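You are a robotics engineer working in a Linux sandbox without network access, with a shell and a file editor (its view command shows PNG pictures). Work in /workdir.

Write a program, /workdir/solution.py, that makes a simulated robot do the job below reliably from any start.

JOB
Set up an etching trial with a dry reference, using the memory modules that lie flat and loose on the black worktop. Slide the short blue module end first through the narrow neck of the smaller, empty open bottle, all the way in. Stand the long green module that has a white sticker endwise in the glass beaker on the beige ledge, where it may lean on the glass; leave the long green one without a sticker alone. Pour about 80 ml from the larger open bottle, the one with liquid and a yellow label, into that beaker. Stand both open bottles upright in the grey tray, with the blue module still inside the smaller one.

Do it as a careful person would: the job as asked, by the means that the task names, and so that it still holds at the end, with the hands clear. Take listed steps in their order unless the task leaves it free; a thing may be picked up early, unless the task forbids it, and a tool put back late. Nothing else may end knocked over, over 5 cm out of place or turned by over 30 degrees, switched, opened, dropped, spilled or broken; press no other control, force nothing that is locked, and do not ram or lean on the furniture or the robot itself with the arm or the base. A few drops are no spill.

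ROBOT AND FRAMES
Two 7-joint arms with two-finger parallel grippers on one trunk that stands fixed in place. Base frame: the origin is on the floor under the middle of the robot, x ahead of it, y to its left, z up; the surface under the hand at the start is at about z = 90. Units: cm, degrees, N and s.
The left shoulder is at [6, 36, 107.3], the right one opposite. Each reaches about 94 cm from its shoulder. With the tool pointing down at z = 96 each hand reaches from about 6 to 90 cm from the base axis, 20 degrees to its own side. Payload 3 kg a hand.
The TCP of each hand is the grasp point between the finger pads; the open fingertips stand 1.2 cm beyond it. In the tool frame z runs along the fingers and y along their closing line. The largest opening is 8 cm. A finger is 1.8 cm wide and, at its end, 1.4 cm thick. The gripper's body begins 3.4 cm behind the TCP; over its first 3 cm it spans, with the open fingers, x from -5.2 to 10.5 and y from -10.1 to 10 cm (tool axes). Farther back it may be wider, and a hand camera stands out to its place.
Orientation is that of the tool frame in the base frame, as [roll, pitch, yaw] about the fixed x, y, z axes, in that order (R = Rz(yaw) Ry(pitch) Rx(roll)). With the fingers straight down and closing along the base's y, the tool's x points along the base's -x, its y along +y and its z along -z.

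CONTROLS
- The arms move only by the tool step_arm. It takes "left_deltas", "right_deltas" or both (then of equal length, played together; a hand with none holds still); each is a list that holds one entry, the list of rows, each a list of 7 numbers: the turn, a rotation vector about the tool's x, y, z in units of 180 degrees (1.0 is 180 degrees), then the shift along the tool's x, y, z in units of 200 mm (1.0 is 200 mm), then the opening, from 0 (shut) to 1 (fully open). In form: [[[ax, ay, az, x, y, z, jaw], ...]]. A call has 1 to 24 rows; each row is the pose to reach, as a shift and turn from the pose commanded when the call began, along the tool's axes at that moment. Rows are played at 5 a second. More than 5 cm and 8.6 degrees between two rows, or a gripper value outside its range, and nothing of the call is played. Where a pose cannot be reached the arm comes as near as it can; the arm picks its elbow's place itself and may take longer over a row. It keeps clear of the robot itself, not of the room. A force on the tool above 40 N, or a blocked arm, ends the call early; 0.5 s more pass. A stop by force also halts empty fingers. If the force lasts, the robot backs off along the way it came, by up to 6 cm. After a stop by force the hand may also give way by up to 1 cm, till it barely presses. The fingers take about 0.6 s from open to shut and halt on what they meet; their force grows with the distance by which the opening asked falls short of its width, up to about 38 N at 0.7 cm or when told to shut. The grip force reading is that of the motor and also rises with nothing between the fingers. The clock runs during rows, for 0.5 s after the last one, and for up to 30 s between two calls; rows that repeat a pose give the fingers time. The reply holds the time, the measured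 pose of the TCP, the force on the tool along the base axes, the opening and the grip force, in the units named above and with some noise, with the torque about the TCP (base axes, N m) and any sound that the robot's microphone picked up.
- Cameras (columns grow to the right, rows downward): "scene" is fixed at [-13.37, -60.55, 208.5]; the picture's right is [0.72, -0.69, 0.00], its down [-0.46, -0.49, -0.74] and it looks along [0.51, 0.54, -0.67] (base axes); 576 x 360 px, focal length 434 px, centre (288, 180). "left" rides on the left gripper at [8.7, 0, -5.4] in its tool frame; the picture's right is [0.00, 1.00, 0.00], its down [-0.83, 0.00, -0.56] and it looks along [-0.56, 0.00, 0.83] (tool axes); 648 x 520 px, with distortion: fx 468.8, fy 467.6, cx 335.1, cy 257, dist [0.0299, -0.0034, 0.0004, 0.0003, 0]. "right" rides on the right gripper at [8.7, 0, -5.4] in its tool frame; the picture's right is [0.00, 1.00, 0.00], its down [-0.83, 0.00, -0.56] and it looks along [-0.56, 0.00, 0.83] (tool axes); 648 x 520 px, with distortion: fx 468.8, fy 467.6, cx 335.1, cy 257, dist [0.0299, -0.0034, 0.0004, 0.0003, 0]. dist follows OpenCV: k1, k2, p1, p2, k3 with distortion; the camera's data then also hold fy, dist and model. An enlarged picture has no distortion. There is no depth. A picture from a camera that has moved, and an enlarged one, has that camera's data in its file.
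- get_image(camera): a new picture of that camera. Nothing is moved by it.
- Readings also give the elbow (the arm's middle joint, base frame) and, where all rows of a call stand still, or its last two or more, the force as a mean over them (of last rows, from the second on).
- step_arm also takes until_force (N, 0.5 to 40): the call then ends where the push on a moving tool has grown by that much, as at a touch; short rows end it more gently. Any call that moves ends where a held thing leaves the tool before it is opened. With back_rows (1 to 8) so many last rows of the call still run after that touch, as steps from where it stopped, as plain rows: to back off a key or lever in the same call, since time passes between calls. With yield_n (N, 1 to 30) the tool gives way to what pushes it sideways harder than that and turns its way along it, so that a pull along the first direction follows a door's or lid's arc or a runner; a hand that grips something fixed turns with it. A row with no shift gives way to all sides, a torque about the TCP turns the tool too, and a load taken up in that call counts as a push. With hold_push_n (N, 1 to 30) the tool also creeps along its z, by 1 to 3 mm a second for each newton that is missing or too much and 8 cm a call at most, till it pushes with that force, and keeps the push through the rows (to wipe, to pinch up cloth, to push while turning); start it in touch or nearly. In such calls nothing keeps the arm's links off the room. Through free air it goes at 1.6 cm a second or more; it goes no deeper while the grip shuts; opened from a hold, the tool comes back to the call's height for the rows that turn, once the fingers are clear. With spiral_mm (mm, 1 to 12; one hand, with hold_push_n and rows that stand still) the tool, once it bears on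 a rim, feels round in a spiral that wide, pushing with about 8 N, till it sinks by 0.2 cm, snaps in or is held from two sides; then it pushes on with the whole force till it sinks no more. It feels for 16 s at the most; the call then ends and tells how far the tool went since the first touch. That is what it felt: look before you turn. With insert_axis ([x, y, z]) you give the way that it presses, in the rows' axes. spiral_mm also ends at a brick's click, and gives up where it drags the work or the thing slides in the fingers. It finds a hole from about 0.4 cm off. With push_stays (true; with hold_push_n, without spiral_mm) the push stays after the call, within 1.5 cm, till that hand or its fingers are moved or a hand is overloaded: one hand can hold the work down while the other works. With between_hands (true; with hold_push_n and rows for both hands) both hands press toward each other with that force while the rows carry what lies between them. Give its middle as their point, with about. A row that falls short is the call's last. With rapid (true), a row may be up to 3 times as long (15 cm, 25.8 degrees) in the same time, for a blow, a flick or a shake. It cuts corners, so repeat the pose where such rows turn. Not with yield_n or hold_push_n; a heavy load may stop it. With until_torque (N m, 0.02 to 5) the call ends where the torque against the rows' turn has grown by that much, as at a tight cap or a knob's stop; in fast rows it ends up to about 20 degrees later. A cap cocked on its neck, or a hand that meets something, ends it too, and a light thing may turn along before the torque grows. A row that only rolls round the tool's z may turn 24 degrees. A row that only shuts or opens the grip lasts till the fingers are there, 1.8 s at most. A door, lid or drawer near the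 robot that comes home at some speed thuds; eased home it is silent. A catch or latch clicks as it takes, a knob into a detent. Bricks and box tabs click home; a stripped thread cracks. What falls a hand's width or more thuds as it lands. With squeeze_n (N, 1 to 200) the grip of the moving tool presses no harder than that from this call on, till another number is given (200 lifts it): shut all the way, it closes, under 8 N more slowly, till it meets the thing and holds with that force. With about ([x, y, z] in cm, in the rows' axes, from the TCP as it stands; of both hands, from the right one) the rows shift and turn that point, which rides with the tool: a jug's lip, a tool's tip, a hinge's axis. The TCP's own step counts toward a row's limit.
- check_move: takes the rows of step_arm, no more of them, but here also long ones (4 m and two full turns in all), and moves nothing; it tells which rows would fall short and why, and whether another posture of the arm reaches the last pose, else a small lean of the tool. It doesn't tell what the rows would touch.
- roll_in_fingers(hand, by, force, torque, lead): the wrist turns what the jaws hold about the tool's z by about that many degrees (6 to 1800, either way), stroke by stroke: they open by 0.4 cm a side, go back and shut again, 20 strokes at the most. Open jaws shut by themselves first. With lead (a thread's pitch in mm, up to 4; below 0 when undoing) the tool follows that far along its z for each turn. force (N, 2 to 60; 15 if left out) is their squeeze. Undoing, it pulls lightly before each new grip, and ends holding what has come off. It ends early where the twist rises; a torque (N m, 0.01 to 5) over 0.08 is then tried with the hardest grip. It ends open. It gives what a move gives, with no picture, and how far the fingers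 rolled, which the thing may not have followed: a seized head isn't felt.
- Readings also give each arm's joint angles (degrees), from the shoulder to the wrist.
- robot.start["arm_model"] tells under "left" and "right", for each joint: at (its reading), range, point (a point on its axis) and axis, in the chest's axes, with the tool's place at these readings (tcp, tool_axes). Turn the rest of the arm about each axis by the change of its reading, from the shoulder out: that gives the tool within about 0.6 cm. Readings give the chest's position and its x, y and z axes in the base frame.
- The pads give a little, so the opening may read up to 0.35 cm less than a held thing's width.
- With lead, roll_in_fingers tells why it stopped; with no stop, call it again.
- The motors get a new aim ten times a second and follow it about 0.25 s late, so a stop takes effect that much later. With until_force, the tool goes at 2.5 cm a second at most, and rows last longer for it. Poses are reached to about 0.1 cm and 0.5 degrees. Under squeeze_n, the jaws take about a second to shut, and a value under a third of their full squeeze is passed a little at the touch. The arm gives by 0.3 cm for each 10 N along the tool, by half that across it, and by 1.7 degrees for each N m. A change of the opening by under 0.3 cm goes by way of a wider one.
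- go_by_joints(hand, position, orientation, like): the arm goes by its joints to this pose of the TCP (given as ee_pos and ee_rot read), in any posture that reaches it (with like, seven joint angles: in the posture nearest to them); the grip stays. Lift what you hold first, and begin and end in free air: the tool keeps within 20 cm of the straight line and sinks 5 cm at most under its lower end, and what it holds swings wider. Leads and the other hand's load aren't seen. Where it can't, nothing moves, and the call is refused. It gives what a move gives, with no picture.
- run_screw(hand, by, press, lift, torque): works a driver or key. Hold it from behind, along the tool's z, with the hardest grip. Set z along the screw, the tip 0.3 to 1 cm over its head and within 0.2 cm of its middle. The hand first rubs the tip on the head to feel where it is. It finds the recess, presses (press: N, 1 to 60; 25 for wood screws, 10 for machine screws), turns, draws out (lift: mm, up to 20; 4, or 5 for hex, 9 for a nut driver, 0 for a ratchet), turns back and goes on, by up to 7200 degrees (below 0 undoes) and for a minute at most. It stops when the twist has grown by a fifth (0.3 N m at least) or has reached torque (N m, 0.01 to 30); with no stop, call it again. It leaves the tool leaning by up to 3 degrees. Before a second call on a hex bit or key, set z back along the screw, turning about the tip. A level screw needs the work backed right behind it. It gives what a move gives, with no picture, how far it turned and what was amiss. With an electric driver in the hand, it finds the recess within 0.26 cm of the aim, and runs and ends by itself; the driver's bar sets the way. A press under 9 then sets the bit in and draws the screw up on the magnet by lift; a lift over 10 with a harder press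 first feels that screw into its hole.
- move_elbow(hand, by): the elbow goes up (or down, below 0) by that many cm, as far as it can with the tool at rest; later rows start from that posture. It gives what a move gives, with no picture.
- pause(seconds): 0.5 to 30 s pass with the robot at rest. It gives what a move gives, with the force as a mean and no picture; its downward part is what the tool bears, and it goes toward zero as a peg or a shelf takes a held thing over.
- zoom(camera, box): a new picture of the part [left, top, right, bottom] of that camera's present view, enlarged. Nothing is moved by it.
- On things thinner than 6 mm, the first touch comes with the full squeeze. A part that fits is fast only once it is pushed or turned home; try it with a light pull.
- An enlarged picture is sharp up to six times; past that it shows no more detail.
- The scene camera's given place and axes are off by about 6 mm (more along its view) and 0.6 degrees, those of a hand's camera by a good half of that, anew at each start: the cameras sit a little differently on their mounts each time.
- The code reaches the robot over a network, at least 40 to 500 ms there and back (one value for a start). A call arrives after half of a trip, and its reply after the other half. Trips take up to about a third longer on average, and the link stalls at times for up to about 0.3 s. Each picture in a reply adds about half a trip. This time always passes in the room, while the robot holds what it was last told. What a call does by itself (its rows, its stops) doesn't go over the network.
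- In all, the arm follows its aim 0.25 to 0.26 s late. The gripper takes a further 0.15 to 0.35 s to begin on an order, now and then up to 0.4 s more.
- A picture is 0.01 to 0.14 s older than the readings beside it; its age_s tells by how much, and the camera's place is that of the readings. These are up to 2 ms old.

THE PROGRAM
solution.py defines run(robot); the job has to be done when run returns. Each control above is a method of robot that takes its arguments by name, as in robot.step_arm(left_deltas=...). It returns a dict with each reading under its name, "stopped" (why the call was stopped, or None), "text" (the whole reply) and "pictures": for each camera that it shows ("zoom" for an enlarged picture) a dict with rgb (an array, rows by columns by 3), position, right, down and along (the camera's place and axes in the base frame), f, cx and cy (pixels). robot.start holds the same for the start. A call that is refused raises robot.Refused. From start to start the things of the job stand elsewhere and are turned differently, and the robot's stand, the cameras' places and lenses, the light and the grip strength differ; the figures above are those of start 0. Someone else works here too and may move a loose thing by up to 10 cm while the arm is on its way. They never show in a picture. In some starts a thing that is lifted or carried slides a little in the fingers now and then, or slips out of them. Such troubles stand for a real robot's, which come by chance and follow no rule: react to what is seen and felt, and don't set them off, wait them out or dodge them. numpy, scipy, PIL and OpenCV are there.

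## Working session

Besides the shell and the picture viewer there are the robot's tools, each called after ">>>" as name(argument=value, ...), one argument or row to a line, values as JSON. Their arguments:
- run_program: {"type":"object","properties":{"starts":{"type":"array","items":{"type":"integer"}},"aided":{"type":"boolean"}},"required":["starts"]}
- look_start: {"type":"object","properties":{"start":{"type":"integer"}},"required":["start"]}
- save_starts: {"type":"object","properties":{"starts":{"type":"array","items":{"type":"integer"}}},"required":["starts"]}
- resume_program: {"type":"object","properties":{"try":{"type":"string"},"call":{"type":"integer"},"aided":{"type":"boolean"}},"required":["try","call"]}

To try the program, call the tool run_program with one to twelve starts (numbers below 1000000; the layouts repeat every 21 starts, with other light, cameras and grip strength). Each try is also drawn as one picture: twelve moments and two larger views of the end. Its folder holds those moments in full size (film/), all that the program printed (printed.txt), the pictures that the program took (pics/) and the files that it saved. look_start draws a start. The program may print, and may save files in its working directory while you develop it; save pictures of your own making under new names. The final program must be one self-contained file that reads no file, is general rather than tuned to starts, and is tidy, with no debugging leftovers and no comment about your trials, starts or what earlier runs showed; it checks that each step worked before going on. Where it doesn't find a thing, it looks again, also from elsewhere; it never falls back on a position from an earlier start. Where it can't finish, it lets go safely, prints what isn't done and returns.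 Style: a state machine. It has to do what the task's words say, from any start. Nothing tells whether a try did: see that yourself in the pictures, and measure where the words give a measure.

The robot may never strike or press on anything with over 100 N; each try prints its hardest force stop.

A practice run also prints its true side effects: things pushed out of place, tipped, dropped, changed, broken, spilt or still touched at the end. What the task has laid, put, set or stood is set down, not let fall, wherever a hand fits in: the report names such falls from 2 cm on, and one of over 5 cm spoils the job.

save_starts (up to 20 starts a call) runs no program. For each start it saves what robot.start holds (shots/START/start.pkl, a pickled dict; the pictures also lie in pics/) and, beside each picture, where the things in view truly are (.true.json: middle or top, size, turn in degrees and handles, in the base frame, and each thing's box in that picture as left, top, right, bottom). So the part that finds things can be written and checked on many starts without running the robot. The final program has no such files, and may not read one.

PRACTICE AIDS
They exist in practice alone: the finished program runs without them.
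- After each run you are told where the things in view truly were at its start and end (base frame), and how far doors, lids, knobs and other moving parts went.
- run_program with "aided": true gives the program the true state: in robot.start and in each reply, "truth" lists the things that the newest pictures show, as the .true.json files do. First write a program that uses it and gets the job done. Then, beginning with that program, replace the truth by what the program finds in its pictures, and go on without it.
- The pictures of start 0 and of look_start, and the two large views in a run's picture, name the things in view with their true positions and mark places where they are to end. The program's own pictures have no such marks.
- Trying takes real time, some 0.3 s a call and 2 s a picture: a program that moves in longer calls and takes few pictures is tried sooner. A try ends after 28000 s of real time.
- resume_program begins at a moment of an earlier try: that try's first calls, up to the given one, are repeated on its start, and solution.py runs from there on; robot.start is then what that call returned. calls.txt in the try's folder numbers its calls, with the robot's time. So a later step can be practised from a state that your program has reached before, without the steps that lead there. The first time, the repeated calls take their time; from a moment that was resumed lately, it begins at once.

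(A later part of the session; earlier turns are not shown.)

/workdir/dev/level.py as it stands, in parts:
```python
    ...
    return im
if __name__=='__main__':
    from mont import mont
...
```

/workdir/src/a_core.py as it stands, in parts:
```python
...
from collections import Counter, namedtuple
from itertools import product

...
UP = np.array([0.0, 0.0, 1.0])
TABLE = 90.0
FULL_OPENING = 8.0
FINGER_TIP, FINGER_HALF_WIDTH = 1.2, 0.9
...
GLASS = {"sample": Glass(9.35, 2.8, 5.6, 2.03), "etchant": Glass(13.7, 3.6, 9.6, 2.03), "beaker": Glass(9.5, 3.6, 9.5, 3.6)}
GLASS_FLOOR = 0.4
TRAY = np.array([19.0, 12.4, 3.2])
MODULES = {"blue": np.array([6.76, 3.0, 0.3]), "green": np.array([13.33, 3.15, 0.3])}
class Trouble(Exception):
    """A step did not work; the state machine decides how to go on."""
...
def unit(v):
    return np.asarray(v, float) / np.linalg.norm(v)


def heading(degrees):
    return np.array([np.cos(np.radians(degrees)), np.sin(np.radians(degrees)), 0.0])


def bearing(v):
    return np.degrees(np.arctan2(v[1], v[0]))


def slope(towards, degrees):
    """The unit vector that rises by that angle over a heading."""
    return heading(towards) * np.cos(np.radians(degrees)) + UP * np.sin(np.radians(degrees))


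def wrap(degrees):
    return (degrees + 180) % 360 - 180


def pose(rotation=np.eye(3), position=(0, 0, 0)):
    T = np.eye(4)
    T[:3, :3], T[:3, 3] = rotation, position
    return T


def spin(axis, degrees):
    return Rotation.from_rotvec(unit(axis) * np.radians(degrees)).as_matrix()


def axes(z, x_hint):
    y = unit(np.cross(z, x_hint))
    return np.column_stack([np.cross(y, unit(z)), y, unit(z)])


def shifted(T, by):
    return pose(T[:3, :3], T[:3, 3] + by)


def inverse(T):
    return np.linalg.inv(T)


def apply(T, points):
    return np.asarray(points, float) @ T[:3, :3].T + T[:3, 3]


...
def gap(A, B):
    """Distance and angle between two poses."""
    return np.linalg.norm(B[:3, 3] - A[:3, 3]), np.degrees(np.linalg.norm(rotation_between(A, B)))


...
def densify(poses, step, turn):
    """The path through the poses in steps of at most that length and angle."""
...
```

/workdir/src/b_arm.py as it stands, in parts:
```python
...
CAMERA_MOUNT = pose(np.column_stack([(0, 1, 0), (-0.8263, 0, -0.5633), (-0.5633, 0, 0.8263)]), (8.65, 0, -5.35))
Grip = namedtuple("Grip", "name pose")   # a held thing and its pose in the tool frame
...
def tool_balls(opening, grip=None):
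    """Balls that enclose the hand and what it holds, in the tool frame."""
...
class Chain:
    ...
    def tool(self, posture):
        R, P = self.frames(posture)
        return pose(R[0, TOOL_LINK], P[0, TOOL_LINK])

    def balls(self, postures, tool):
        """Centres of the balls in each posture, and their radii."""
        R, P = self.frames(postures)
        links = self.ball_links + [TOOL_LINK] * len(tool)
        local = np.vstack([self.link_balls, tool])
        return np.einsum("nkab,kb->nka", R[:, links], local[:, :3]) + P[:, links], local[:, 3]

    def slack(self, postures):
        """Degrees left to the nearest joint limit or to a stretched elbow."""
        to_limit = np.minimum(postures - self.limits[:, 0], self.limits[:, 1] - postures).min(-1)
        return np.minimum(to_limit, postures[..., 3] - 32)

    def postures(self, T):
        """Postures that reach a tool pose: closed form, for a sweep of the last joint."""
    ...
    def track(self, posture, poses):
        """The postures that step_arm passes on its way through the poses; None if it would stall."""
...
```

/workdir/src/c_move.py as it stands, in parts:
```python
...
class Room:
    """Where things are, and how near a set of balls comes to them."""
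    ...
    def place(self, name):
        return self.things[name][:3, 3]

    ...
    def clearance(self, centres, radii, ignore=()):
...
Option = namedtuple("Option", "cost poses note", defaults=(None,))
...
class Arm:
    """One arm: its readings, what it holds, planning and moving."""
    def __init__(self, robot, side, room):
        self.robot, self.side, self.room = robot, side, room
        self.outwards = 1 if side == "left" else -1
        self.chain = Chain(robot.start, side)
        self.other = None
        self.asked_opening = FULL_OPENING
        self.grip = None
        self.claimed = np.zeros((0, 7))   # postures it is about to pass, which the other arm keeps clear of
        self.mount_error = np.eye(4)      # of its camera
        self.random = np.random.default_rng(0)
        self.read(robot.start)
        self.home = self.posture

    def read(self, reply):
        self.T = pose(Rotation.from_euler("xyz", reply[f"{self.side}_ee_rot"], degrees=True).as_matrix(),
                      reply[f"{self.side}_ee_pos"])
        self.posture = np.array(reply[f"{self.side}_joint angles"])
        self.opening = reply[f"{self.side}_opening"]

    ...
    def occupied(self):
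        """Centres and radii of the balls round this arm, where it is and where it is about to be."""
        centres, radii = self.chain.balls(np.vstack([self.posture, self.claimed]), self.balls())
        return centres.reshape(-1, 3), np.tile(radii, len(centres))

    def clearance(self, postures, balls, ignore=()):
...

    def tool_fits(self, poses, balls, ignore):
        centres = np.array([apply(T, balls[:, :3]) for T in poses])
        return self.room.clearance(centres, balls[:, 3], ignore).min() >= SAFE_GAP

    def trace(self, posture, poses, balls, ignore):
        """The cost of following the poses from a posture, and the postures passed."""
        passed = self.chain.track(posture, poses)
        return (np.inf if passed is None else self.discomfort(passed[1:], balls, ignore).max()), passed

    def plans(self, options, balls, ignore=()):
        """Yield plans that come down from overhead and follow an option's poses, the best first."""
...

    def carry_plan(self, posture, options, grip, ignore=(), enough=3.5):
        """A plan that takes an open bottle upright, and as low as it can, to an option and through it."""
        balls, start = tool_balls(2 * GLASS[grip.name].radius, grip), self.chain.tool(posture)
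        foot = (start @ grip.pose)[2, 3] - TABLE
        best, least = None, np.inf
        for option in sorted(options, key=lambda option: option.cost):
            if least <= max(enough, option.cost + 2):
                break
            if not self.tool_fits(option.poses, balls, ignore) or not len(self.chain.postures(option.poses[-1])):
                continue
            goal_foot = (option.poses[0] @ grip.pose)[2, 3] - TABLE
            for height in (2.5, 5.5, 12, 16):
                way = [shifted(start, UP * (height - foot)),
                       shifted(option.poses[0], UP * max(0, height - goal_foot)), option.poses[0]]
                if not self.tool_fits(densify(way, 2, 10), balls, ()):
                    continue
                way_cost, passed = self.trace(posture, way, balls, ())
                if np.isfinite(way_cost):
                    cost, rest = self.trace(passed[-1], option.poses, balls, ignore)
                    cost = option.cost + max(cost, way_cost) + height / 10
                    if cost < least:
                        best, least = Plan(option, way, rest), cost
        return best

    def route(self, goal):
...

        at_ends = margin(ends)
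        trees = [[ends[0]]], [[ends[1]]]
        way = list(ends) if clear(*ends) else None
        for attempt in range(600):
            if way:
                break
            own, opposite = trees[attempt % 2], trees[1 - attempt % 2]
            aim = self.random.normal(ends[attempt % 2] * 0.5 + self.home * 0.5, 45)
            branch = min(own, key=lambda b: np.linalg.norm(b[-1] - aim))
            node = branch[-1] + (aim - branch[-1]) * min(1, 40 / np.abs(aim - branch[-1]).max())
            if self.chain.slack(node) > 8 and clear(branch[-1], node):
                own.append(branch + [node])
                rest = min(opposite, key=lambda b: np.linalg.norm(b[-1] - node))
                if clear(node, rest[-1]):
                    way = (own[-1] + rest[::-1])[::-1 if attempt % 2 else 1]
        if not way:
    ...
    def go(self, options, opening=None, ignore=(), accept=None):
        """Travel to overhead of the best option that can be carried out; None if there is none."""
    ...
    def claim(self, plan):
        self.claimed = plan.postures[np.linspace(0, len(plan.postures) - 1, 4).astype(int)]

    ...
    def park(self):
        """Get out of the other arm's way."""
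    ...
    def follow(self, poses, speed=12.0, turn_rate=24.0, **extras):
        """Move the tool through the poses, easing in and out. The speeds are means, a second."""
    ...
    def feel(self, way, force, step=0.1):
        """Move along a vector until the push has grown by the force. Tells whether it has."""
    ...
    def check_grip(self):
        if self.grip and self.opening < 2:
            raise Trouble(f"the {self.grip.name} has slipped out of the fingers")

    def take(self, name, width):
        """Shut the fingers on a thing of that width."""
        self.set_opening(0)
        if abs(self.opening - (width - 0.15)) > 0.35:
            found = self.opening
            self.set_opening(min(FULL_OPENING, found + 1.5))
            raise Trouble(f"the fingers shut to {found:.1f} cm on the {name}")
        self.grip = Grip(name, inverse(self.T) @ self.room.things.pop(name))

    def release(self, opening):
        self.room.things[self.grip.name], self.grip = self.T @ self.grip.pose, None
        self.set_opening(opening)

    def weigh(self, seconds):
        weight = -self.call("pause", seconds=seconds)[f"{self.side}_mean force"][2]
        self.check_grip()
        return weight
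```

```bash
cd /workdir; python - <<'EOF'
s=open('src/c_move.py').read()
s=s.replace('def carry_plan(self, posture, options, grip, ignore=(), enough=3.5):','def carry_plan(self, posture, options, grip):')
s=s.replace('if least <= max(enough, option.cost + 2):','if least <= option.cost + 2.5:')
s=s.replace('''            if not self.tool_fits(option.poses, balls, ignore) or not len(self.chain.postures(option.poses[-1])):''','''            if not self.tool_fits(option.poses, balls) or not len(self.chain.postures(option.poses[-1])):''')
s=s.replace('densify(way, 2, 10), balls, ())','densify(way, 2, 10), balls)').replace('self.trace(posture, way, balls, ())','self.trace(posture, way, balls)').replace('self.trace(passed[-1], option.poses, balls, ignore)','self.trace(passed[-1], option.poses, balls)')
s=s.replace('def tool_fits(self, poses, balls, ignore):','def tool_fits(self, poses, balls, ignore=()):').replace('def trace(self, posture, poses, balls, ignore):','def trace(self, posture, poses, balls, ignore=()):')
s=s.replace('''        self.grip = None
        self.claimed''','''        self.grip = None
        self.origin = None                # where the held thing was taken from
        self.claimed''')
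s=s.replace('''        self.grip = Grip(name, inverse(self.T) @ self.room.things.pop(name))''','''        self.origin = self.room.things.pop(name)
        self.grip = Grip(name, inverse(self.T) @ self.origin)''')
open('src/c_move.py','w').write(s)
s=open('src/a_core.py').read()
s=s.replace('from itertools','from enum import Enum, auto\nfrom itertools')
open('src/a_core.py','w').write(s)
EOF
cat > src/e_job.py <<'EOF'


# ---------------------------------------------------------------- grasps and placings

BITE = {"blue": 0.7, "green": 1.1}   # from a module's end to where the fingers' lower corner meets it
MODULE_OPENING = 4.6
LEAN = 20                            # of the green module in the beaker


def camera_at(eye, target, roll):
    """The tool pose whose camera looks from the eye at the target."""
    along = unit(target - eye)
    return pose(spin(along, roll) @ axes(along, (0.01, 1, 0.01)), eye) @ inverse(CAMERA_MOUNT)


def module_grasp(name, module, end, tilt):
    """Fingers on the long edges near one end of a flat module, tilted towards its free end."""
    free = 0 if end > 0 else 180
    rotation = axes(slope(free, tilt - 90), slope(free, tilt))
    corner = -heading(free) * (MODULES[name][0] / 2 - BITE[name]) - UP * 0.1
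    return module @ pose(rotation, corner - rotation @ (-FINGER_HALF_WIDTH, 0, FINGER_TIP))


def end_down(grip, position, facing, lean=0):
    """The tool pose that has a held module's free end at the position, pointing down."""
    end = -np.sign(inverse(grip.pose)[0, 3])
    free_end = grip.pose @ pose(np.diag([end, end, 1]), (end * MODULES[grip.name][0] / 2, 0, 0))
    return pose(axes(slope(facing, -lean), -UP), position) @ inverse(free_end)


def insertion_options(room, grip):
    """The camera is to look along the ledge, so that it sees the rim against a plain ground."""
    rim = room.place("sample") + UP * GLASS["sample"].height
    return [Option(2 * abs(heading(facing)[0]), [end_down(grip, rim + UP * h, facing) for h in (2.5, -4.7)], facing)
            for facing in range(0, 360, 15)]


def standing_options(room, grip, away):
    """The module is to lean about towards the heading given, away from the side that is poured from."""
    floor = room.place("beaker") + UP * GLASS_FLOOR
    options = []
    for facing, side in product(range(0, 360, 15), (1, -1)):
        towards = heading(facing) * side
        off = abs(wrap(bearing(towards) - away))
        if off <= 100:
            poses = [end_down(grip, floor + UP * 11, facing), end_down(grip, floor + UP * 4, facing),
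                     end_down(grip, floor + UP * 0.7 - towards, facing, side * LEAN)]
            options.append(Option((off / 50) ** 2, poses))
    return options


def bottle_grasps(name, bottle, to_pour):
    """Round the body from the side to pour, else round the neck from above."""
    glass, options = GLASS[name], []
    height, short, pitches = (7.0, 0.7, (20, 30, 12)) if to_pour else (glass.height - 1.0, 0, (90, 70, 50))
    for (rank, pitch), yaw in product(enumerate(pitches), range(0, 360, 15 if to_pour else 30)):
        grasp = pose(axes(slope(yaw, -pitch), slope(yaw, 90 - pitch)), bottle + UP * height - heading(yaw) * short)
        above = shifted(grasp, UP * (glass.height - height + 3))
        options.append(Option(rank * 0.7, [shifted(above, UP * 2 - heading(yaw) * 2), above, grasp]))
    return options


def pour_pose(grip, beaker, way, twist, tilt):
    """The tool pose that has the bottle tilted towards a heading, with its lip close over the beaker."""
    bottle, tilting = GLASS[grip.name], spin(heading(way + 90), tilt)
    tilts = (0, 30, 50, 70, 80)
    lip = (beaker + UP * np.interp(tilt, tilts, (16.2, 15.2, 14.2, 12.6, 12.0))
           - heading(way) * np.interp(tilt, tilts, (7.8, 4.8, 2.7, 1.2, 0.7)))
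    foot = lip - tilting @ (heading(way) * bottle.neck + UP * bottle.height)
    turn = spin(UP, way + twist - bearing(inverse(grip.pose)[:3, 2]))
    return pose(tilting @ turn, foot) @ inverse(grip.pose)


def pour_options(room, grip, tool):
    beaker, options = room.place("beaker"), []
    for turn, twist in product(range(-90, 91, 15), range(-90, 91, 30)):
        way = bearing(tool[:3, 2]) + turn - twist
        options.append(Option(abs(turn) / 90 + abs(twist) / 120,
                              [pour_pose(grip, beaker, way, twist, tilt) for tilt in (0, 30, 50, 70, 80, 90, 98)],
                              (way, twist)))
    return options


def setting_options(grip, tool, spots):
    """An upright bottle comes down on one of the spots, each given with its cost."""
    rotation = (tool @ grip.pose)[:3, :3]
    upright = spin(UP, bearing(rotation[:, 0]))
    options = []
    for (cost, spot), turn in product(spots, range(-150, 151, 15)):
        down = pose(spin(UP, turn) @ upright, spot) @ inverse(grip.pose)
        options.append(Option(cost + abs(turn) / 120, [shifted(down, UP * 5.2), shifted(down, UP * 1.2)]))
    return options


def tray_spots(room, name, arm):
    """A place at each end of the tray; the end on the arm's own side is the first choice."""
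    spots = [apply(room.things["tray"], (side * (7.4 - GLASS[name].radius), 0, 0.2)) for side in (1, -1)]
    spots.sort(key=lambda spot: np.linalg.norm(spot - arm.chain.shoulder) - np.linalg.norm(spot - arm.other.chain.shoulder))
    return list(zip((0, 1.5), spots))


def in_tray(room, name):
    local = apply(inverse(room.things["tray"]), room.place(name))
    return (np.abs(local[:2]) < TRAY[:2] / 2 - GLASS[name].radius).all()


# ---------------------------------------------------------------- the state machine

POUR_ML = 80
NEWTONS_PER_ML = 0.0098
ML_PER_DEGREE = 8.7   # what the large bottle gives for each degree of tilt, once it flows
TRIES = 5


class State(Enum):
    ORIENT = auto()
    SURVEY = auto()
    PICK_MODULE = auto()
    INSERT = auto()
    STAND = auto()
    PICK_BOTTLE = auto()
    POUR = auto()
    STOW = auto()
    CHECK = auto()
    RECOVER = auto()
    GIVE_UP = auto()
    DONE = auto()


Step = namedtuple("Step", "words thing target pick use")
STEPS = (
    Step("the blue module into the small bottle", "blue", "sample", State.PICK_MODULE, State.INSERT),
    Step("the green module into the beaker", "green", "beaker", State.PICK_MODULE, State.STAND),
    Step(f"{POUR_ML} ml into the beaker", "etchant", "beaker", State.PICK_BOTTLE, State.POUR),
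    Step("the large bottle into the tray", "etchant", "tray", State.PICK_BOTTLE, State.STOW),
    Step("the small bottle into the tray", "sample", "tray", State.PICK_BOTTLE, State.STOW),
)


class Job:
    """Each state is a method that does its part, checks it and returns the next state."""

    def __init__(self, robot):
        self.room = Room()
        self.left, self.right = self.arms = [Arm(robot, side, self.room) for side in ("left", "right")]
        self.left.other, self.right.other = self.right, self.left
        self.todo = list(STEPS)
        self.oriented = False
        self.troubles = Counter()
        self.full_weight = None
        self.poured = 0.0

    def run(self):
        state = State.ORIENT
        while state is not State.DONE:
            try:
                state = getattr(self, state.name.lower())()
            except Trouble as trouble:
                print(f"{state.name}: {trouble}")
                self.troubles[len(self.todo)] += 1
                state = State.RECOVER if self.troubles[len(self.todo)] < TRIES else State.GIVE_UP

    @property
    def step(self):
        return self.todo[0]

    @property
    def holder(self):
        return next((arm for arm in self.arms if arm.grip), None)

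    def step_done(self):
        print(f"Done: {self.todo.pop(0).words}.")
        if not self.todo:
            return State.CHECK
        return self.step.use if self.holder else State.SURVEY

    # ---- looking

    def loose_things(self):
        """What stands or lies about on its own."""
        inside = [step.thing for step in STEPS[:2] if step not in self.todo]
        held = [self.holder.grip.name] if self.holder else []
        return [name for name in SHAPES if name not in inside + held]

    def note(self, name, T):
        """Record where a thing is, and move the module in it along. Returns how far it has moved."""
        shift = T[:3, 3] - self.room.things.get(name, T)[:3, 3]
        if name == "beaker" and STEPS[1] not in self.todo:
            self.room.things["green"] = shifted(self.room.things["green"], shift)
        self.room.things[name] = T
        return shift

    def look_again(self, name, view, tolerance=1.5):
        """Refine a thing's place from a new picture. Returns the correction, which has to be small."""
        known = self.room.things[name]
        T = find_near(name, view, known)
        if T is None:
            raise Trouble(f"the {name} is not where it was")
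        shift = self.note(name, T)
        if np.linalg.norm(shift) > tolerance or (name not in GLASS and gap(known, T)[1] > 8):
            raise Trouble(f"the {name} has been moved")
        return shift

    def view_from_above(self, arm, x, y):
        options = [Option(back / 5 + down / 5, [camera_at(np.array([x - back, y, TABLE + 58 - down]),
                                                          np.array([x, y, TABLE]), roll)])
                   for back, down, roll in product((0, 6, 12), (0, 6), (0, 180))]
        return [take_view(arm)] if arm.go(options) else []

    def aim_at(self, arm, target, avoid=()):
        """Bring an arm's camera to a new place with a free view of the target. Tells whether it could."""
        centres, radii = arm.other.occupied()
        options = []
        for towards, rise in product(range(0, 360, 30), (45, 60, 75)):
            eye = target + slope(towards, rise) * 38
            free = (np.linalg.norm(np.linspace(target, eye, 20)[3:, None] - centres, axis=-1) - radii).min()
            if free > 0 and all(np.linalg.norm(eye - view.position) > 18 for view in avoid):
                cost = max(0, 7 - free) / 2 + abs(rise - 60) / 30
                options += [Option(cost, [camera_at(eye, target, roll)]) for roll in range(0, 360, 90)]
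        return arm.go(options) is not None

    def search(self, name):
        """Look for a thing from other places: where it was, then along the ledge and the worktop."""
        x, y = self.room.corner
        targets = [np.array([x + dx, y + dy, TABLE]) for dx in ((8, -16) if name in MODULES else (-16, 8))
                   for dy in (40, 15, 65, 90)]
        if name in self.room.things:
            targets[:0] = [self.room.place(name) * (1, 1, 0) + UP * TABLE] * 2
        views = []
        for target in targets:
            arm = self.holder.other if self.holder else self.by_distance(target)[0]
            if not self.holder:
                arm.other.park()
            if self.aim_at(arm, target, views[-1:]):
                views.append(take_view(arm))
                if name in self.note_all(views[-1:]):
                    return
        raise Trouble(f"the {name} was not found")

    def note_all(self, views):
        found = find_all(self.loose_things(), views, self.room)
        for name, T in found.items():
            self.note(name, T)
        return found

    def overview(self):
        x, y = self.room.corner
        views = []
        for arm, dy in ((self.left, 66), (self.right, 22)):
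            if not arm.grip:
                views += self.view_from_above(arm, x - 14, y + dy)
        return views

    # ---- handling

    def by_distance(self, point):
        return sorted(self.arms, key=lambda arm: np.linalg.norm(point - arm.chain.shoulder))

    def reach_for(self, arms, options, opening, can_go_on):
        """Bring the first arm that can do it over a grasp from which the step can be carried out."""
        name = self.step.thing

        def accept(plan):
            thing = self.room.things.pop(name)
            good = can_go_on(arm, Grip(name, inverse(plan.poses[-1]) @ thing), plan.postures[-1])
            self.room.things[name] = thing
            return good

        for arm in arms:
            arm.other.park()
            option = arm.go(options, opening, [name], accept)
            if option:
                arm.asked_opening = opening
                return arm, option
        raise Trouble(f"there is no way to take the {name}")

    def placing_options(self, arm, grip, tool=None):
        use = self.step.use
        if use is State.INSERT:
            return insertion_options(self.room, grip)
        if use is State.STAND:
            return standing_options(self.room, grip, bearing(self.room.place("beaker") - self.left.chain.shoulder))
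        if use is State.POUR:
            return pour_options(self.room, grip, tool)
        return setting_options(grip, tool, tray_spots(self.room, grip.name, arm))

    def carry(self, arm, plan):
        """Carry a bottle while the other hand's camera watches the target. Returns the target's correction."""
        target = self.step.target
        arm.claim(plan)
        if not self.aim_at(arm.other, self.room.place(target) + UP * 4):
            raise Trouble(f"there is no view of the {target}")
        shift = self.look_again(target, take_view(arm.other))
        path = densify([arm.T] + plan.poses, 1, 4)[1:]
        for leg in np.array_split(path, int(np.ceil(len(path) / 18))):
            arm.follow([shifted(T, shift) for T in leg], speed=6, turn_rate=20)
            shift = shift + self.look_again(target, take_view(arm.other))
        return shift

    def set_down(self, arm, poses, opening):
        """Lower what is held till it stands, let go and rise."""
        arm.follow(poses, speed=4)
        if not arm.feel(-UP * 2.5, 2.5):
            raise Trouble(f"the {arm.grip.name} found nothing to stand on")
        arm.release(opening)
        arm.follow([shifted(arm.T, UP * 4)], speed=4)
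        arm.rise()

    def put_back(self, arm):
        """Return what an arm holds to where it was taken from."""
        if arm.grip.name in MODULES:
            option = arm.go([Option(0, [shifted(arm.origin @ inverse(arm.grip.pose), UP)])])
        else:
            plan = arm.carry_plan(arm.posture, setting_options(arm.grip, arm.T, [(0, arm.origin[:3, 3])]), arm.grip)
            option = plan and plan.option
            if plan:
                arm.follow(plan.poses, speed=6, turn_rate=20)
        if not option:
            raise Trouble(f"there is no way to put the {arm.grip.name} back")
        self.set_down(arm, option.poses, min(FULL_OPENING, arm.opening + 2))

    # ---- states

    def orient(self):
        """Find the hood, and how each camera sits on its hand."""
        views = []
        for x, y in ((40, 24), (38, 34), (46, 14)):
            for arm in self.arms:
                views += self.view_from_above(arm, x, y * arm.outwards)
            for arm in self.arms:
                calibrate(arm, views)
            corner = find_corner(views)
            if corner is not None:
                self.room.corner, self.oriented = corner, True
                self.note_all(views)
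                return State.SURVEY
        raise Trouble("the ledge was not found")

    def survey(self):
        """See where everything is now; search for what the next step needs."""
        seen = self.note_all(self.overview())
        for name in self.loose_things():
            needed = name in (self.step.thing, self.step.target) or (name in GLASS and name not in self.room.things)
            if needed and name not in seen:
                self.search(name)
        return self.step.use if self.holder else self.step.pick

    def pick_module(self):
        name, target = self.step.thing, self.step.target
        module, options = self.room.things[name], []
        for end, tilt in product((1, -1), range(25, 51, 5)):
            grasp = module_grasp(name, module, end, tilt)
            cost = abs(tilt - 45) / 10 + crowding(self.room, name, grasp)
            options.append(Option(cost, [shifted(grasp, UP * 10), grasp], (end, tilt)))
        arm, option = self.reach_for(
            self.arms[::-1], options, MODULE_OPENING,
            lambda arm, grip, _: any(arm.plans(self.placing_options(arm, grip), tool_balls(3, grip), [target])))
        for height in (8, 3, 0.6):
            self.look_again(name, take_view(arm))
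            arm.follow([shifted(module_grasp(name, self.room.things[name], *option.note), UP * height)])
        if not arm.feel(-UP * 1.4, 2.0, 0.04):
            raise Trouble(f"nothing was felt beside the {name} module")
        arm.take(name, MODULES[name][1])
        arm.follow([shifted(arm.T, UP * 2)], speed=2)
        arm.grip = find_in_hand(arm, take_view(arm))
        return self.step.use

    def insert(self):
        arm = self.holder
        arm.other.park()
        option = arm.go(insertion_options(self.room, arm.grip), ignore=["sample"])
        if not option:
            raise Trouble("there is no way to the small bottle's neck")
        rim = UP * GLASS["sample"].height
        arm.follow(option.poses[:1])
        for height in (1.2, 0.6, 0.5):
            view = take_view(arm)
            arm.grip = find_in_hand(arm, view)
            self.look_again("sample", view)
            arm.follow([end_down(arm.grip, self.room.place("sample") + rim + UP * height, option.note)], speed=3)
        start = arm.T[2, 3]
        arm.feel(-UP * 5.8, 1.5, 0.06)
        if start - arm.T[2, 3] < 4.2:
            raise Trouble("the blue module caught on the neck")
        arm.release(MODULE_OPENING)
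        del self.room.things["blue"]
        arm.follow([shifted(arm.T, UP * 3)], speed=3)
        take_view(arm)
        arm.rise()
        return self.step_done()

    def stand(self):
        arm = self.holder
        arm.other.park()
        option = arm.go(self.placing_options(arm, arm.grip), ignore=["beaker"])
        if not option:
            raise Trouble("there is no way to the beaker")
        if not self.aim_at(arm.other, self.room.place("beaker") + UP * 6):
            raise Trouble("there is no view of the beaker")
        planned = arm.grip
        arm.grip = find_in_hand(arm, take_view(arm))
        shift = self.look_again("beaker", take_view(arm.other))
        poses = [shifted(T @ planned.pose @ inverse(arm.grip.pose), shift) for T in option.poses]
        arm.follow(poses[:1])
        shift = self.look_again("beaker", take_view(arm.other))
        arm.follow([shifted(T, shift) for T in poses], speed=4, until_force=4)
        self.set_down(arm, [arm.T], MODULE_OPENING)
        take_view(arm.other)
        return self.step_done()

    def pick_bottle(self):
        name, to_pour = self.step.thing, self.step.use is State.POUR
        bottle = self.room.place(name)
        arm, option = self.reach_for(
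            self.by_distance(bottle), bottle_grasps(name, bottle, to_pour), FULL_OPENING,
            lambda arm, grip, posture: arm.carry_plan(
                posture, self.placing_options(arm, grip, arm.chain.tool(posture)), grip))
        arm.follow(option.poses[:1])
        shift = self.look_again(name, take_view(arm))
        arm.follow([shifted(option.poses[1], shift)], speed=4)
        shift = shift + self.look_again(name, take_view(arm))
        arm.follow([shifted(T, shift) for T in option.poses[1:]], speed=4, until_force=4)
        arm.take(name, 2 * (GLASS[name].radius if to_pour else GLASS[name].neck))
        arm.follow([shifted(arm.T, UP * 2)], speed=2)
        arm.check_grip()
        return self.step.use

    def pour(self):
        """Tilt in steps, and weigh after each what has left the bottle."""
        arm = self.holder
        arm.other.park()
        plan = arm.carry_plan(arm.posture, pour_options(self.room, arm.grip, arm.T), arm.grip)
        if not plan:
            raise Trouble("there is no way to pour")
        if self.full_weight is None:
            self.full_weight = arm.weigh(30)
        self.carry(arm, plan)

        def tilted(*tilts):
            return [pour_pose(arm.grip, self.room.place("beaker"), *plan.option.note, tilt) for tilt in tilts]

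        try:
            arm.follow(tilted(0, 30, 50, 70), speed=6, turn_rate=15)
            self.look_again("beaker", take_view(arm.other))
            tilt = 87
            while tilt < 98:
                arm.follow(tilted(tilt), turn_rate=8)
                arm.weigh(5)
                self.poured = (self.full_weight - arm.weigh(20)) / NEWTONS_PER_ML
                print(f"At {tilt:.1f} degrees {self.poured:.0f} ml have been poured.")
                take_view(arm.other)
                if self.poured > POUR_ML - 8:
                    break
                tilt += min(POUR_ML - self.poured, 40) / ML_PER_DEGREE
        finally:
            arm.follow(tilted(80, 70, 50, 30, 0), speed=8, turn_rate=20)
        if self.poured <= POUR_ML - 8:
            raise Trouble(f"only {self.poured:.0f} ml came out")
        return self.step_done()

    def stow(self):
        arm, name = self.holder, self.step.thing
        arm.other.park()
        plan = arm.carry_plan(arm.posture, self.placing_options(arm, arm.grip, arm.T), arm.grip)
        if not plan:
            self.put_back(arm)
            return State.SURVEY
        shift = self.carry(arm, plan)
        self.set_down(arm, [shifted(T, shift) for T in plan.option.poses], FULL_OPENING)
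        take_view(arm.other)
        return self.step_done()

    def check(self):
        self.note_all(self.overview())
        print("The job is done.")
        return State.DONE

    def recover(self):
        for arm in self.arms:
            if arm.grip and arm.opening < 2:
                arm.release(MODULE_OPENING)
            if not (arm.grip and arm.grip.name in GLASS):
                arm.rise()
        return State.SURVEY if self.oriented else State.ORIENT

    def give_up(self):
        print("Not done:", "; ".join(step.words for step in self.todo) or "the last check")
        return State.DONE


def run(robot):
    Job(robot).run()
EOF
cat > dev/stub.py <<'EOF'


SHAPES = dict.fromkeys(["blue","green","sample","etchant","beaker","tray"])
NAMES=dict(blue='laptop memory module',green='memory module',sample='sample bottle',etchant='etchant bottle',beaker='lab beaker',tray='laptop tray')
class SView: pass
def take_view(arm):
    v=SView(); p=snap(arm); v.position=(arm.T@CAMERA_MOUNT)[:3,3]; return v
def calibrate(arm,views): pass
def true_pose(name):
    t=SPY.truth[NAMES[name]]; c=np.array(t['centre'],float)
    if name in GLASS: return pose(position=[c[0],c[1],t['foot_top_z'][0]])
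    if name=='tray': return pose(spin(UP,t['yaw']),[c[0],c[1],TABLE])
    return pose(spin(UP,t['yaw']),c)
def find_corner(views): return np.array(SPY.truth['column stand']['centre'][:2])-[98.9,21.9]+[63.2,-43.5]
def find_all(names,views,room): return {n:true_pose(n) for n in names if NAMES[n] in SPY.truth}
def find_near(name,view,known): return true_pose(name)
def find_in_hand(arm,view): arm.check_grip(); return arm.grip
def crowding(room,name,grasp): return 0 if grasp[1,2]>0 else 6
EOF
cat > dev/spy.py <<'EOF'


import pickle, time, sys, builtins, traceback, os
OFFLINE='solution.py' not in sys._getframe().f_code.co_filename
LOG=sys.stdout if OFFLINE else open('log.txt','w')
def print(*a): builtins.print(*a,file=LOG,flush=True)
np.set_printoptions(precision=2, suppress=True, linewidth=200)
SPY=None; JOB=None; STATE=['']
class Spy:
    def __init__(s, robot): s.r=robot; s.start=robot.start; s.Refused=robot.Refused; s.n=0; s.truth={}; s.note(robot.start); s.t0=time.time()
    def note(s,r):
        t=r.get('truth') or []
        if isinstance(t,dict): t=t['things']
        for x in t:
            if 'centre' in x and 'size' in x:
                n=x['name']
                if n=='memory module':
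                    if x['size'][1]<3.1:
                        if x['tilt']<45: s.truth['plain']=x
                        continue
                    if x['tilt']==90 and x['yaw']==-116: continue
                s.truth[n]=x
    def __getattr__(s,name):
        def f(**k):
            t=time.time(); s.n+=1; r=getattr(s.r,name)(**k); s.note(r)
            h='left' if ('left_deltas' in k or k.get('hand')=='left') else 'right'
            ex={a:b for a,b in k.items() if a not in('left_deltas','right_deltas','position','orientation','like','hand')}
            if name=='pause': print(' ',s.n,name,ex,'t',r['clock'],'L',r['left_mean force'],r['left_opening'],'R',r['right_mean force'],r['right_opening'],'real %.1f'%(time.time()-t))
            elif 'clock' in r: print(' ',s.n,name[:4],h[0],ex or '','t',r['clock'],'STOP '+r['stopped'] if r['stopped'] else '',r[h+'_ee_pos'],'F',r[h+'_contact_force'],'open',r[h+'_opening'],'q',np.round(r[h+'_joint angles']).astype(int).tolist(),[l for l in r['text'].split('\n') if 'sound' in l or 'hear' in l or 'short' in l] or '')
            else:
                side=k['camera']; arm=getattr(JOB,side); p=dict(r['pictures'][side if name=='get_image' else 'zoom'])
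                if not OFFLINE:
                    p.update(T={a.side:a.T for a in JOB.arms},q={a.side:a.posture for a in JOB.arms},side=side,opening=arm.opening,truth=dict(s.truth),state=STATE[0],
                         grips={a.side:a.grip and tuple(a.grip) for a in JOB.arms},things=dict(JOB.room.things),corner=JOB.room.corner,left=len(JOB.todo),mount=arm.mount_error)
                    os.makedirs('v',exist_ok=True); fn='v/%03d_%s_%s'%(s.n,STATE[0],side[0]); cv2.imwrite(fn+'.png',p.pop('rgb')[...,::-1]); pickle.dump(p,open(fn+'.pkl','wb'))
                print(' ',s.n,name,side)
            return r
        return f
def snap(arm): return arm.robot.get_image(camera=arm.side)
def _wrap(name):
    f=getattr(Job,name)
    def g(self):
        STATE[0]=name; print('==',name,'real %.0f'%(time.time()-SPY.t0)); return f(self)
    setattr(Job,name,g)
for _s in State:
    if _s is not State.DONE: _wrap(_s.name.lower())
def run(robot):
    global SPY,JOB
    SPY=Spy(robot); JOB=Job(SPY)
    try: JOB.run()
    except Exception: print(traceback.format_exc())
    print('END real %.0f'%(time.time()-SPY.t0))
EOF
cat > dev/fake.py <<'EOF'
"""Kinematic stand-in for the robot, for checking plans offline."""
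import pickle, json, numpy as np
from scipy.spatial.transform import Rotation
class Fake:
    class Refused(Exception): pass
    def __init__(s,ns,start,jitter=None):
        s.ns=ns; s.start=pickle.load(open(f'/workdir/shots/{start}/start.pkl','rb'))
        s.things=[]
        for c in ('scene','left','right'):
            t=json.load(open(f'/workdir/shots/{start}/pics/000_{c}.true.json')); s.things+=t['things'] if isinstance(t,dict) else t
        s.start['truth']=s.things
        s.chain={h:ns['Chain'](s.start,h) for h in('left','right')}; s.q={h:np.array(s.start[h+'_joint angles']) for h in s.chain}; s.open={h:8. for h in s.chain}; s.t=0; s.poured=0
    def reply(s,stopped=None):
        r=dict(stopped=stopped,text='',clock=round(s.t,1))
        for h in s.chain:
            T=s.chain[h].tool(s.q[h]); r.update({h+'_ee_pos':T[:3,3].round(2).tolist(),h+'_ee_rot':Rotation.from_matrix(T[:3,:3]).as_euler('xyz',degrees=True).tolist(),h+'_joint angles':s.q[h].tolist(),h+'_opening':s.open[h],h+'_contact_force':[0,0,0],h+'_mean force':[0,0,-3.4+s.poured*.0098],h+'_grasp_force':0})
        return r
    def go_by_joints(s,hand,like,**k): s.q[hand]=np.array(like); s.t+=2; return s.reply()
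    def pause(s,seconds): s.t+=seconds; return s.reply()
    def get_image(s,camera): return dict(pictures={camera:{}})
    def step_arm(s,**k):
        job=s.ns['JOB']; stopped=None
        for h in s.chain:
            if h+'_deltas' in k:
                rows=k[h+'_deltas'][0]; assert 1<=len(rows)<=24; T=s.chain[h].tool(s.q[h]); P=[T@s.ns['pose'](Rotation.from_rotvec(np.array(r[:3])*np.pi).as_matrix(),np.array(r[3:6])*20) for r in rows]
                for A,B in zip([T]+P,P):
                    d,a=s.ns['gap'](A,B); assert d<=5 and a<=8.6,(d,a)
                if k.get('until_force') in (2.0,2.5): P=P[:11]; stopped='touch'
                q=s.chain[h].track(s.q[h],P); assert q is not None,'stall'; s.q[h]=q[-1]; s.t+=len(rows)/5+.5
                arm=getattr(job,h)
                if rows[-1][6]>0:
                    s.open[h]=rows[-1][6]*8
                    for n in ('etchant','sample'):
                        if n in job.room.things:
                            t=s.ns['SPY'].truth[s.ns['NAMES'][n]]; t['centre'][:2]=job.room.place(n)[:2].tolist()
                elif not arm.grip: s.open[h]={'blue':2.9,'green':3.05}.get(job.step.thing,7.0 if job.step.use.name=='POUR' else 3.9)
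                else:
                    if arm.grip.name=='etchant': s.poured=max(s.poured,(np.degrees(np.arccos(min(1,(P[-1]@arm.grip.pose)[2,2])))-81.8)*8.7)
        return s.reply(stopped)
EOF
cat > dev/t1.py <<'EOF'
import sys,time; sys.path.insert(0,'/workdir/dev')
from fake import Fake
src=''.join(open('/workdir/'+f).read() for f in 'src/a_core.py src/b_arm.py src/c_move.py dev/stub.py src/e_job.py dev/spy.py'.split())
open('/tmp/offline.py','w').write(src)
ns={}; exec(compile(src,'/tmp/offline.py','exec'),ns)
ns['run'](Fake(ns,int(sys.argv[1])))
EOF
OMP_NUM_THREADS=1 python dev/t1.py 0 | cut -c1-170
```

```text
== orient real 0
  1 go_b l  t 2  [46.68, 8.02, 124.18] F [0, 0, 0] open 8.0 q [45, -6, -17, 99, 15, 96, 14] 
  2 go_b l  t 4  [40.51, 3.43, 124.93] F [0, 0, 0] open 8.0 q [70, -4, -40, 99, 30, 106, 1] 
  3 go_b l  t 6  [34.53, -0.3, 127.6] F [0, 0, 0] open 8.0 q [96, -3, -63, 98, 44, 115, -11] 
  4 go_b l  t 8  [29.08, -2.71, 131.9] F [0, 0, 0] open 8.0 q [121, -2, -85, 98, 59, 125, -23] 
  5 go_b l  t 10  [44.13, 23.96, 132.71] F [0, 0, 0] open 8.0 q [84, 38, -109, 76, 27, 146, -20] 
  6 get_image left
  7 go_b r  t 12  [45.49, -24.49, 129.35] F [0, 0, 0] open 8.0 q [-24, -14, 33, 96, 6, 114, 12] 
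  8 go_b r  t 14  [44.13, -24.04, 132.71] F [0, 0, 0] open 8.0 q [-51, -2, 62, 80, 11, 135, 16] 
  9 get_image right
== survey real 1
  10 go_b l  t 16  [50.46, 32.89, 123.2] F [0, 0, 0] open 8.0 q [70, 19, -82, 87, 16, 127, -53] 
  11 go_b l  t 18  [52.53, 33.34, 119.82] F [0, 0, 0] open 8.0 q [57, -1, -56, 98, 5, 107, -86] 
  12 go_b l  t 20  [51.79, 29.18, 126.26] F [0, 0, 0] open 8.0 q [43, -20, -29, 109, -6, 88, -119] 
  13 go_b l  t 22  [45.07, 22.54, 138.71] F [0, 0, 0] open 8.0 q [30, -39, -3, 120, -18, 69, -152] 
  14 get_image left
  15 go_b r  t 24  [46.28, -20.09, 131.52] F [0, 0, 0] open 8.0 q [-16, -20, 33, 100, 0, 101, -69] 
  16 go_b r  t 26  [45.07, -21.46, 138.71] F [0, 0, 0] open 8.0 q [18, -39, 5, 119, -11, 68, -155] 
  17 get_image right
== pick_module real 1
  18 go_b l  t 28  [33.0, 68.16, 127.3] F [0, 0, 0] open 8.0 q [-5, -30, -33, 113, -16, 93, -125] 
  19 go_b r  t 30  [51.26, -15.56, 132.3] F [0, 0, 0] open 8.0 q [19, -26, 3, 117, 6, 61, -94] 
  20 go_b r  t 32  [57.16, -11.2, 125.36] F [0, 0, 0] open 8.0 q [19, -13, 2, 115, 23, 55, -34] 
  21 go_b r  t 34  [62.84, -8.75, 117.2] F [0, 0, 0] open 8.0 q [20, 0, 0, 113, 41, 49, 27] 
  22 go_b r  t 36  [67.71, -8.45, 107.27] F [0, 0, 0] open 8.0 q [20, 13, -1, 110, 58, 42, 87] 
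  23 get_image right
  24 step r  t 37.5  [67.7, -8.45, 99.89] F [0, 0, 0] open 4.6 q [19, 19, 0, 112, 65, 38, 78] 
  25 get_image right
  26 step r  t 38.8  [67.71, -8.45, 94.88] F [0, 0, 0] open 4.6 q [18, 24, 2, 112, 71, 36, 71] 
  27 get_image right
  28 step r  t 39.7  [67.71, -8.45, 92.49] F [0, 0, 0] open 4.6 q [18, 26, 2, 111, 73, 35, 68] 
  29 step r {'until_force': 2.0} t 45.0 STOP touch [67.71, -8.45, 92.06] F [0, 0, 0] open 4.6 q [18, 27, 3, 111, 73, 34, 67] 
  30 step r  t 46.1  [67.71, -8.45, 92.06] F [0, 0, 0] open 2.9 q [18, 27, 3, 111, 73, 34, 67] 
  31 step r  t 47.8  [67.71, -8.45, 94.06] F [0, 0, 0] open 2.9 q [18, 24, 2, 112, 71, 35, 70] 
  32 get_image right
== insert real 3
  33 step r  t 49.9  [67.71, -8.45, 108.56] F [0, 0, 0] open 2.9 q [20, 12, -2, 110, 57, 43, 89] 
  34 go_b r  t 51.9  [45.97, 12.94, 142.67] F [0, 0, 0] open 2.9 q [12, 5, 22, 87, 82, 83, 87] 
  35 go_b r  t 53.9  [57.91, 9.76, 126.07] F [0, 0, 0] open 2.9 q [36, 12, -8, 92, 70, 70, 82] 
  36 go_b r  t 55.9  [65.38, 2.45, 114.17] F [0, 0, 0] open 2.9 q [60, 18, -39, 97, 59, 56, 76] 
  37 go_b r  t 57.9  [69.84, -6.43, 114.77] F [0, 0, 0] open 2.9 q [84, 25, -69, 103, 48, 43, 70] 
  38 go_b r  t 59.9  [69.38, -13.02, 128.64] F [0, 0, 0] open 2.9 q [108, 31, -99, 108, 36, 29, 65] 
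  39 go_b r  t 61.9  [60.2, -23.84, 112.57] F [0, 0, 0] open 2.9 q [94, 57, -94, 104, 12, 80, 86] 
  40 step r  t 63.0  [60.21, -23.84, 108.12] F [0, 0, 0] open 2.9 q [94, 58, -91, 107, 14, 76, 88] 
  41 get_image right
  42 step r  t 64.3  [60.2, -23.84, 106.82] F [0, 0, 0] open 2.9 q [94, 59, -90, 108, 14, 75, 89] 
  43 get_image right
  44 step r  t 65.2  [60.2, -23.84, 106.22] F [0, 0, 0] open 2.9 q [94, 59, -89, 109, 15, 75, 89] 
  45 get_image right
  46 step r  t 66.1  [60.21, -23.84, 106.12] F [0, 0, 0] open 2.9 q [94, 59, -89, 109, 15, 75, 89] 
  47 step r {'until_force': 1.5} t 71.4  [60.21, -23.84, 104.69] F [0, 0, 0] open 2.9 q [94, 60, -88, 110, 15, 73, 90] 
  48 step r {'until_force': 1.5} t 76.7  [60.21, -23.84, 103.25] F [0, 0, 0] open 2.9 q [94, 60, -87, 110, 16, 72, 90] 
  49 step r {'until_force': 1.5} t 82.0  [60.21, -23.84, 101.81] F [0, 0, 0] open 2.9 q [93, 61, -86, 111, 17, 71, 91] 
  50 step r {'until_force': 1.5} t 87.3  [60.21, -23.84, 100.38] F [0, 0, 0] open 2.9 q [93, 61, -84, 112, 18, 70, 91] 
  51 step r {'until_force': 1.5} t 88.0  [60.21, -23.84, 100.32] F [0, 0, 0] open 2.9 q [93, 61, -84, 112, 18, 70, 91] 
  52 step r  t 89.1  [60.21, -23.84, 100.32] F [0, 0, 0] open 4.6 q [93, 61, -84, 112, 18, 70, 91] 
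  53 step r  t 90.8  [60.21, -23.84, 103.32] F [0, 0, 0] open 4.6 q [94, 60, -87, 110, 16, 72, 90] 
  54 get_image right
  55 step r  t 92.1  [60.21, -23.84, 110.12] F [0, 0, 0] open 4.6 q [95, 58, -92, 106, 13, 78, 87] 
Done: the blue module into the small bottle.
== survey real 4
  56 go_b l  t 94.1  [45.07, 22.54, 138.71] F [0, 0, 0] open 8.0 q [23, -39, 1, 120, -14, 68, -155] 
  57 get_image left
  58 go_b r  t 96.1  [65.22, -6.6, 130.7] F [0, 0, 0] open 4.6 q [75, 18, -57, 75, 7, 78, 55] 
  59 go_b r  t 98.1  [64.07, -13.92, 130.24] F [0, 0, 0] open 4.6 q [61, 4, -42, 86, 2, 75, 3] 
  60 go_b r  t 100.1  [59.47, -18.4, 132.99] F [0, 0, 0] open 4.6 q [47, -11, -26, 97, -2, 73, -50] 
  61 go_b r  t 102.1  [52.6, -20.82, 136.73] F [0, 0, 0] open 4.6 q [33, -25, -11, 108, -6, 70, -102] 
  62 go_b r  t 104.1  [45.07, -21.46, 138.71] F [0, 0, 0] open 4.6 q [18, -39, 5, 119, -11, 68, -155] 
  63 get_image right
== pick_module real 5
  64 go_b l  t 106.1  [33.0, 68.16, 127.3] F [0, 0, 0] open 8.0 q [-13, -28, -28, 113, -12, 92, -173] 
  65 go_b r  t 108.1  [37.42, -30.99, 125.16] F [0, 0, 0] open 4.6 q [18, -43, 3, 133, -20, 92, -115] 
  66 go_b r  t 110.1  [33.0, -68.18, 127.3] F [0, 0, 0] open 4.6 q [-13, -28, -28, 113, -12, 92, -128] 
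PICK_MODULE: there is no way to take the green
== recover real 6
== survey real 6
  67 go_b l  t 112.1  [45.07, 22.54, 138.71] F [0, 0, 0] open 8.0 q [17, -39, 4, 120, -10, 67, -158] 
  68 get_image left
  69 go_b r  t 114.1  [20.03, -76.09, 143.83] F [0, 0, 0] open 4.6 q [-40, -30, -15, 99, -23, 88, -88] 
  70 go_b r  t 116.1  [43.89, -53.51, 141.85] F [0, 0, 0] open 4.6 q [-11, -34, -5, 109, -17, 78, -121] 
  71 go_b r  t 118.1  [45.07, -21.46, 138.71] F [0, 0, 0] open 4.6 q [18, -39, 5, 119, -11, 68, -155] 
  72 get_image right
== pick_module real 6
  73 go_b l  t 120.1  [33.0, 68.16, 127.3] F [0, 0, 0] open 8.0 q [-13, -28, -28, 113, -12, 92, -173] 
  74 go_b r  t 122.1  [46.83, -46.91, 142.58] F [0, 0, 0] open 4.6 q [31, -48, -23, 119, -38, 67, -115] 
  75 go_b r  t 124.1  [33.0, -68.18, 127.3] F [0, 0, 0] open 4.6 q [-13, -28, -28, 113, -12, 92, -128] 
PICK_MODULE: there is no way to take the green
== recover real 8
== survey real 8
  76 go_b l  t 126.1  [45.07, 22.54, 138.71] F [0, 0, 0] open 8.0 q [17, -39, 4, 120, -10, 67, -158] 
  77 get_image left
  78 go_b r  t 128.1  [36.06, -34.62, 137.3] F [0, 0, 0] open 4.6 q [-2, -38, 12, 110, -17, 108, -133] 
  79 go_b r  t 130.1  [45.07, -21.46, 138.71] F [0, 0, 0] open 4.6 q [18, -39, 5, 119, -11, 68, -155] 
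  80 get_image right
== pick_module real 8
  81 go_b l  t 132.1  [33.0, 68.16, 127.3] F [0, 0, 0] open 8.0 q [-13, -28, -28, 113, -12, 92, -173] 
  82 go_b r  t 134.1  [40.68, -52.54, 152.24] F [0, 0, 0] open 4.6 q [2, -44, -13, 107, -18, 67, -121] 
  83 go_b r  t 136.1  [13.56, -76.56, 158.43] F [0, 0, 0] open 4.6 q [-14, -49, -31, 95, -26, 67, -88] 
  84 go_b r  t 138.1  [33.0, -68.18, 127.3] F [0, 0, 0] open 4.6 q [-13, -28, -28, 113, -12, 92, -128] 
PICK_MODULE: there is no way to take the green
== recover real 9
== survey real 9
  85 go_b l  t 140.1  [45.07, 22.54, 138.71] F [0, 0, 0] open 8.0 q [17, -39, 4, 120, -10, 67, -158] 
  86 get_image left
  87 go_b r  t 142.1  [40.1, -33.94, 118.0] F [0, 0, 0] open 4.6 q [11, -31, 12, 136, -33, 94, -115] 
  88 go_b r  t 144.1  [45.07, -21.46, 138.71] F [0, 0, 0] open 4.6 q [18, -39, 5, 119, -11, 68, -155] 
  89 get_image right
== pick_module real 10
  90 go_b l  t 146.1  [33.0, 68.16, 127.3] F [0, 0, 0] open 8.0 q [-13, -28, -28, 113, -12, 92, -173] 
  91 go_b r  t 148.1  [37.93, -36.07, 161.41] F [0, 0, 0] open 4.6 q [-3, -42, 11, 96, -34, 76, -88] 
  92 go_b r  t 150.1  [33.0, -68.18, 127.3] F [0, 0, 0] open 4.6 q [-13, -28, -28, 113, -12, 92, -128] 
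PICK_MODULE: there is no way to take the green
== recover real 11
== survey real 11
  93 go_b l  t 152.1  [45.07, 22.54, 138.71] F [0, 0, 0] open 8.0 q [17, -39, 4, 120, -10, 67, -158] 
  94 get_image left
  95 go_b r  t 154.1  [32.8, -70.38, 144.48] F [0, 0, 0] open 4.6 q [-13, -34, -22, 102, -22, 81, -88] 
  96 go_b r  t 156.1  [45.07, -21.46, 138.71] F [0, 0, 0] open 4.6 q [18, -39, 5, 119, -11, 68, -155] 
  97 get_image right
== pick_module real 11
  98 go_b l  t 158.1  [33.0, 68.16, 127.3] F [0, 0, 0] open 8.0 q [-13, -28, -28, 113, -12, 92, -173] 
  99 go_b r  t 160.1  [41.37, -30.21, 145.65] F [0, 0, 0] open 4.6 q [2, -38, 5, 103, 1, 89, -115] 
  100 go_b r  t 162.1  [33.0, -68.18, 127.3] F [0, 0, 0] open 4.6 q [-13, -28, -28, 113, -12, 92, -128] 
PICK_MODULE: there is no way to take the green
== give_up real 12
Not done: the green module into the beaker; 80 ml into the beaker; the large bottle into the tray; the small bottle into the tray
END real 12
```

```bash
cd /workdir; python - <<'EOF'
s=open('src/c_move.py').read()
s=s.replace('aim = self.random.normal(ends[attempt % 2] * 0.5 + self.home * 0.5, 45)','aim = self.random.normal(ends[0] + self.random.random() * (ends[1] - ends[0]), min(6 + attempt / 3, 50))')
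open('src/c_move.py','w').write(s)
EOF
cat > dev/t1.py <<'EOF'
import sys,time,io,contextlib; sys.path.insert(0,'/workdir/dev')
from fake import Fake
import numpy as np
src=''.join(open('/workdir/'+f).read() for f in 'src/a_core.py src/b_arm.py src/c_move.py dev/stub.py src/e_job.py dev/spy.py'.split())
open('/tmp/offline.py','w').write(src)
def load():
    ns={}; exec(compile(src,'/tmp/offline.py','exec'),ns); return ns
def one(n,verbose=False,edit=None):
    ns=load(); out=[]; full=[]
    def pr(*a):
        l=' '.join(str(x) for x in a); full.append(l)
        if l.startswith('=='):
            if a[1] not in('survey','orient','check'): out.append('|'+a[1][:6])
        elif not l.startswith(' ') and not l.startswith('Done') and not l.startswith('At '): out.append('<'+l[:400]+'>')
    ns['print']=pr
    claim=ns['Arm'].claim
    def cl(self,plan):
        if len(plan.option.poses)>1:
            T=plan.option.poses[-1 if ns['STATE'][0]!='pour' else 0]; c=self.clearance(plan.postures,self.balls(),['sample','beaker','etchant']).min()
            h=(plan.poses[0]@self.grip.pose)[2,3]-90 if self.grip and self.grip.name in ns['GLASS'] else None
            out.append('%s c%.1f y%d p%d%s%s s%d'%(self.side[0],plan.option.cost,ns['bearing'](T[:3,2] if T[2,2]>-.99 else T[:3,0]),np.degrees(np.arcsin(-T[2,2].clip(-1,1))).round(),' tw%d'%plan.option.note[1] if ns['STATE'][0]=='pour' else '',' h%.0f'%h if h else '',self.chain.slack(plan.postures).min()))
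        claim(self,plan)
    ns['Arm'].claim=cl
    f=Fake(ns,n)
    if edit: edit(f)
    ns['run'](f)
    print(n,' '.join(out),'go',sum('go_b' in l for l in full))
    if verbose: print('\n'.join(full))
    return ns
if __name__=='__main__':
    for n in sys.argv[1:]:
        if n!='v': one(int(n),'v' in sys.argv)
EOF
cat > /tmp/d.py <<'EOF'
import sys; sys.path.insert(0,'/workdir/dev')
from t1 import *
ns=one(0); globals().update(ns); J=ns['JOB']; print=__builtins__.print
print(J.room.things['green'], ns['SPY'].truth['memory module'])
G=module_grasp('green',J.room.things['green'],-1,45); print(G)
print(J.right.tool_fits([G],tool_balls(4.6),['green']), len(J.right.chain.postures(G)))
grip=Grip('green',inverse(G)@J.room.things['green']); J.room.things.pop('green')
o=standing_options(J.room,grip,-30); print(len(o),[J.right.tool_fits(x.poses,tool_balls(3,grip),['beaker']) for x in o][:5], len(list(J.right.plans(o,tool_balls(3,grip),['beaker']))))
EOF
OMP_NUM_THREADS=1 python /tmp/d.py | cut -c1-400
```

```text
0 |pick_m r c0.0 y72 p45 s31 |insert r c0.0 y-89 p45 s28 |pick_m <PICK_MODULE: there is no way to take the green> |recove |pick_m <PICK_MODULE: there is no way to take the green> |recove |pick_m <PICK_MODULE: there is no way to take the green> |recove |pick_m <PICK_MODULE: there is no way to take the green> |recove |pick_m <PICK_MODULE: there is no way to take the green> |give_u <Not done: the greTraceback (most recent call last):
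  File "/tmp/d.py", line 3, in <module>
    ns=one(0); globals().update(ns); J=ns['JOB']; print=__builtins__.print
                                                        ^^^^^^^^^^^^^^^^^^
AttributeError: 'dict' object has no attribute 'print'
```

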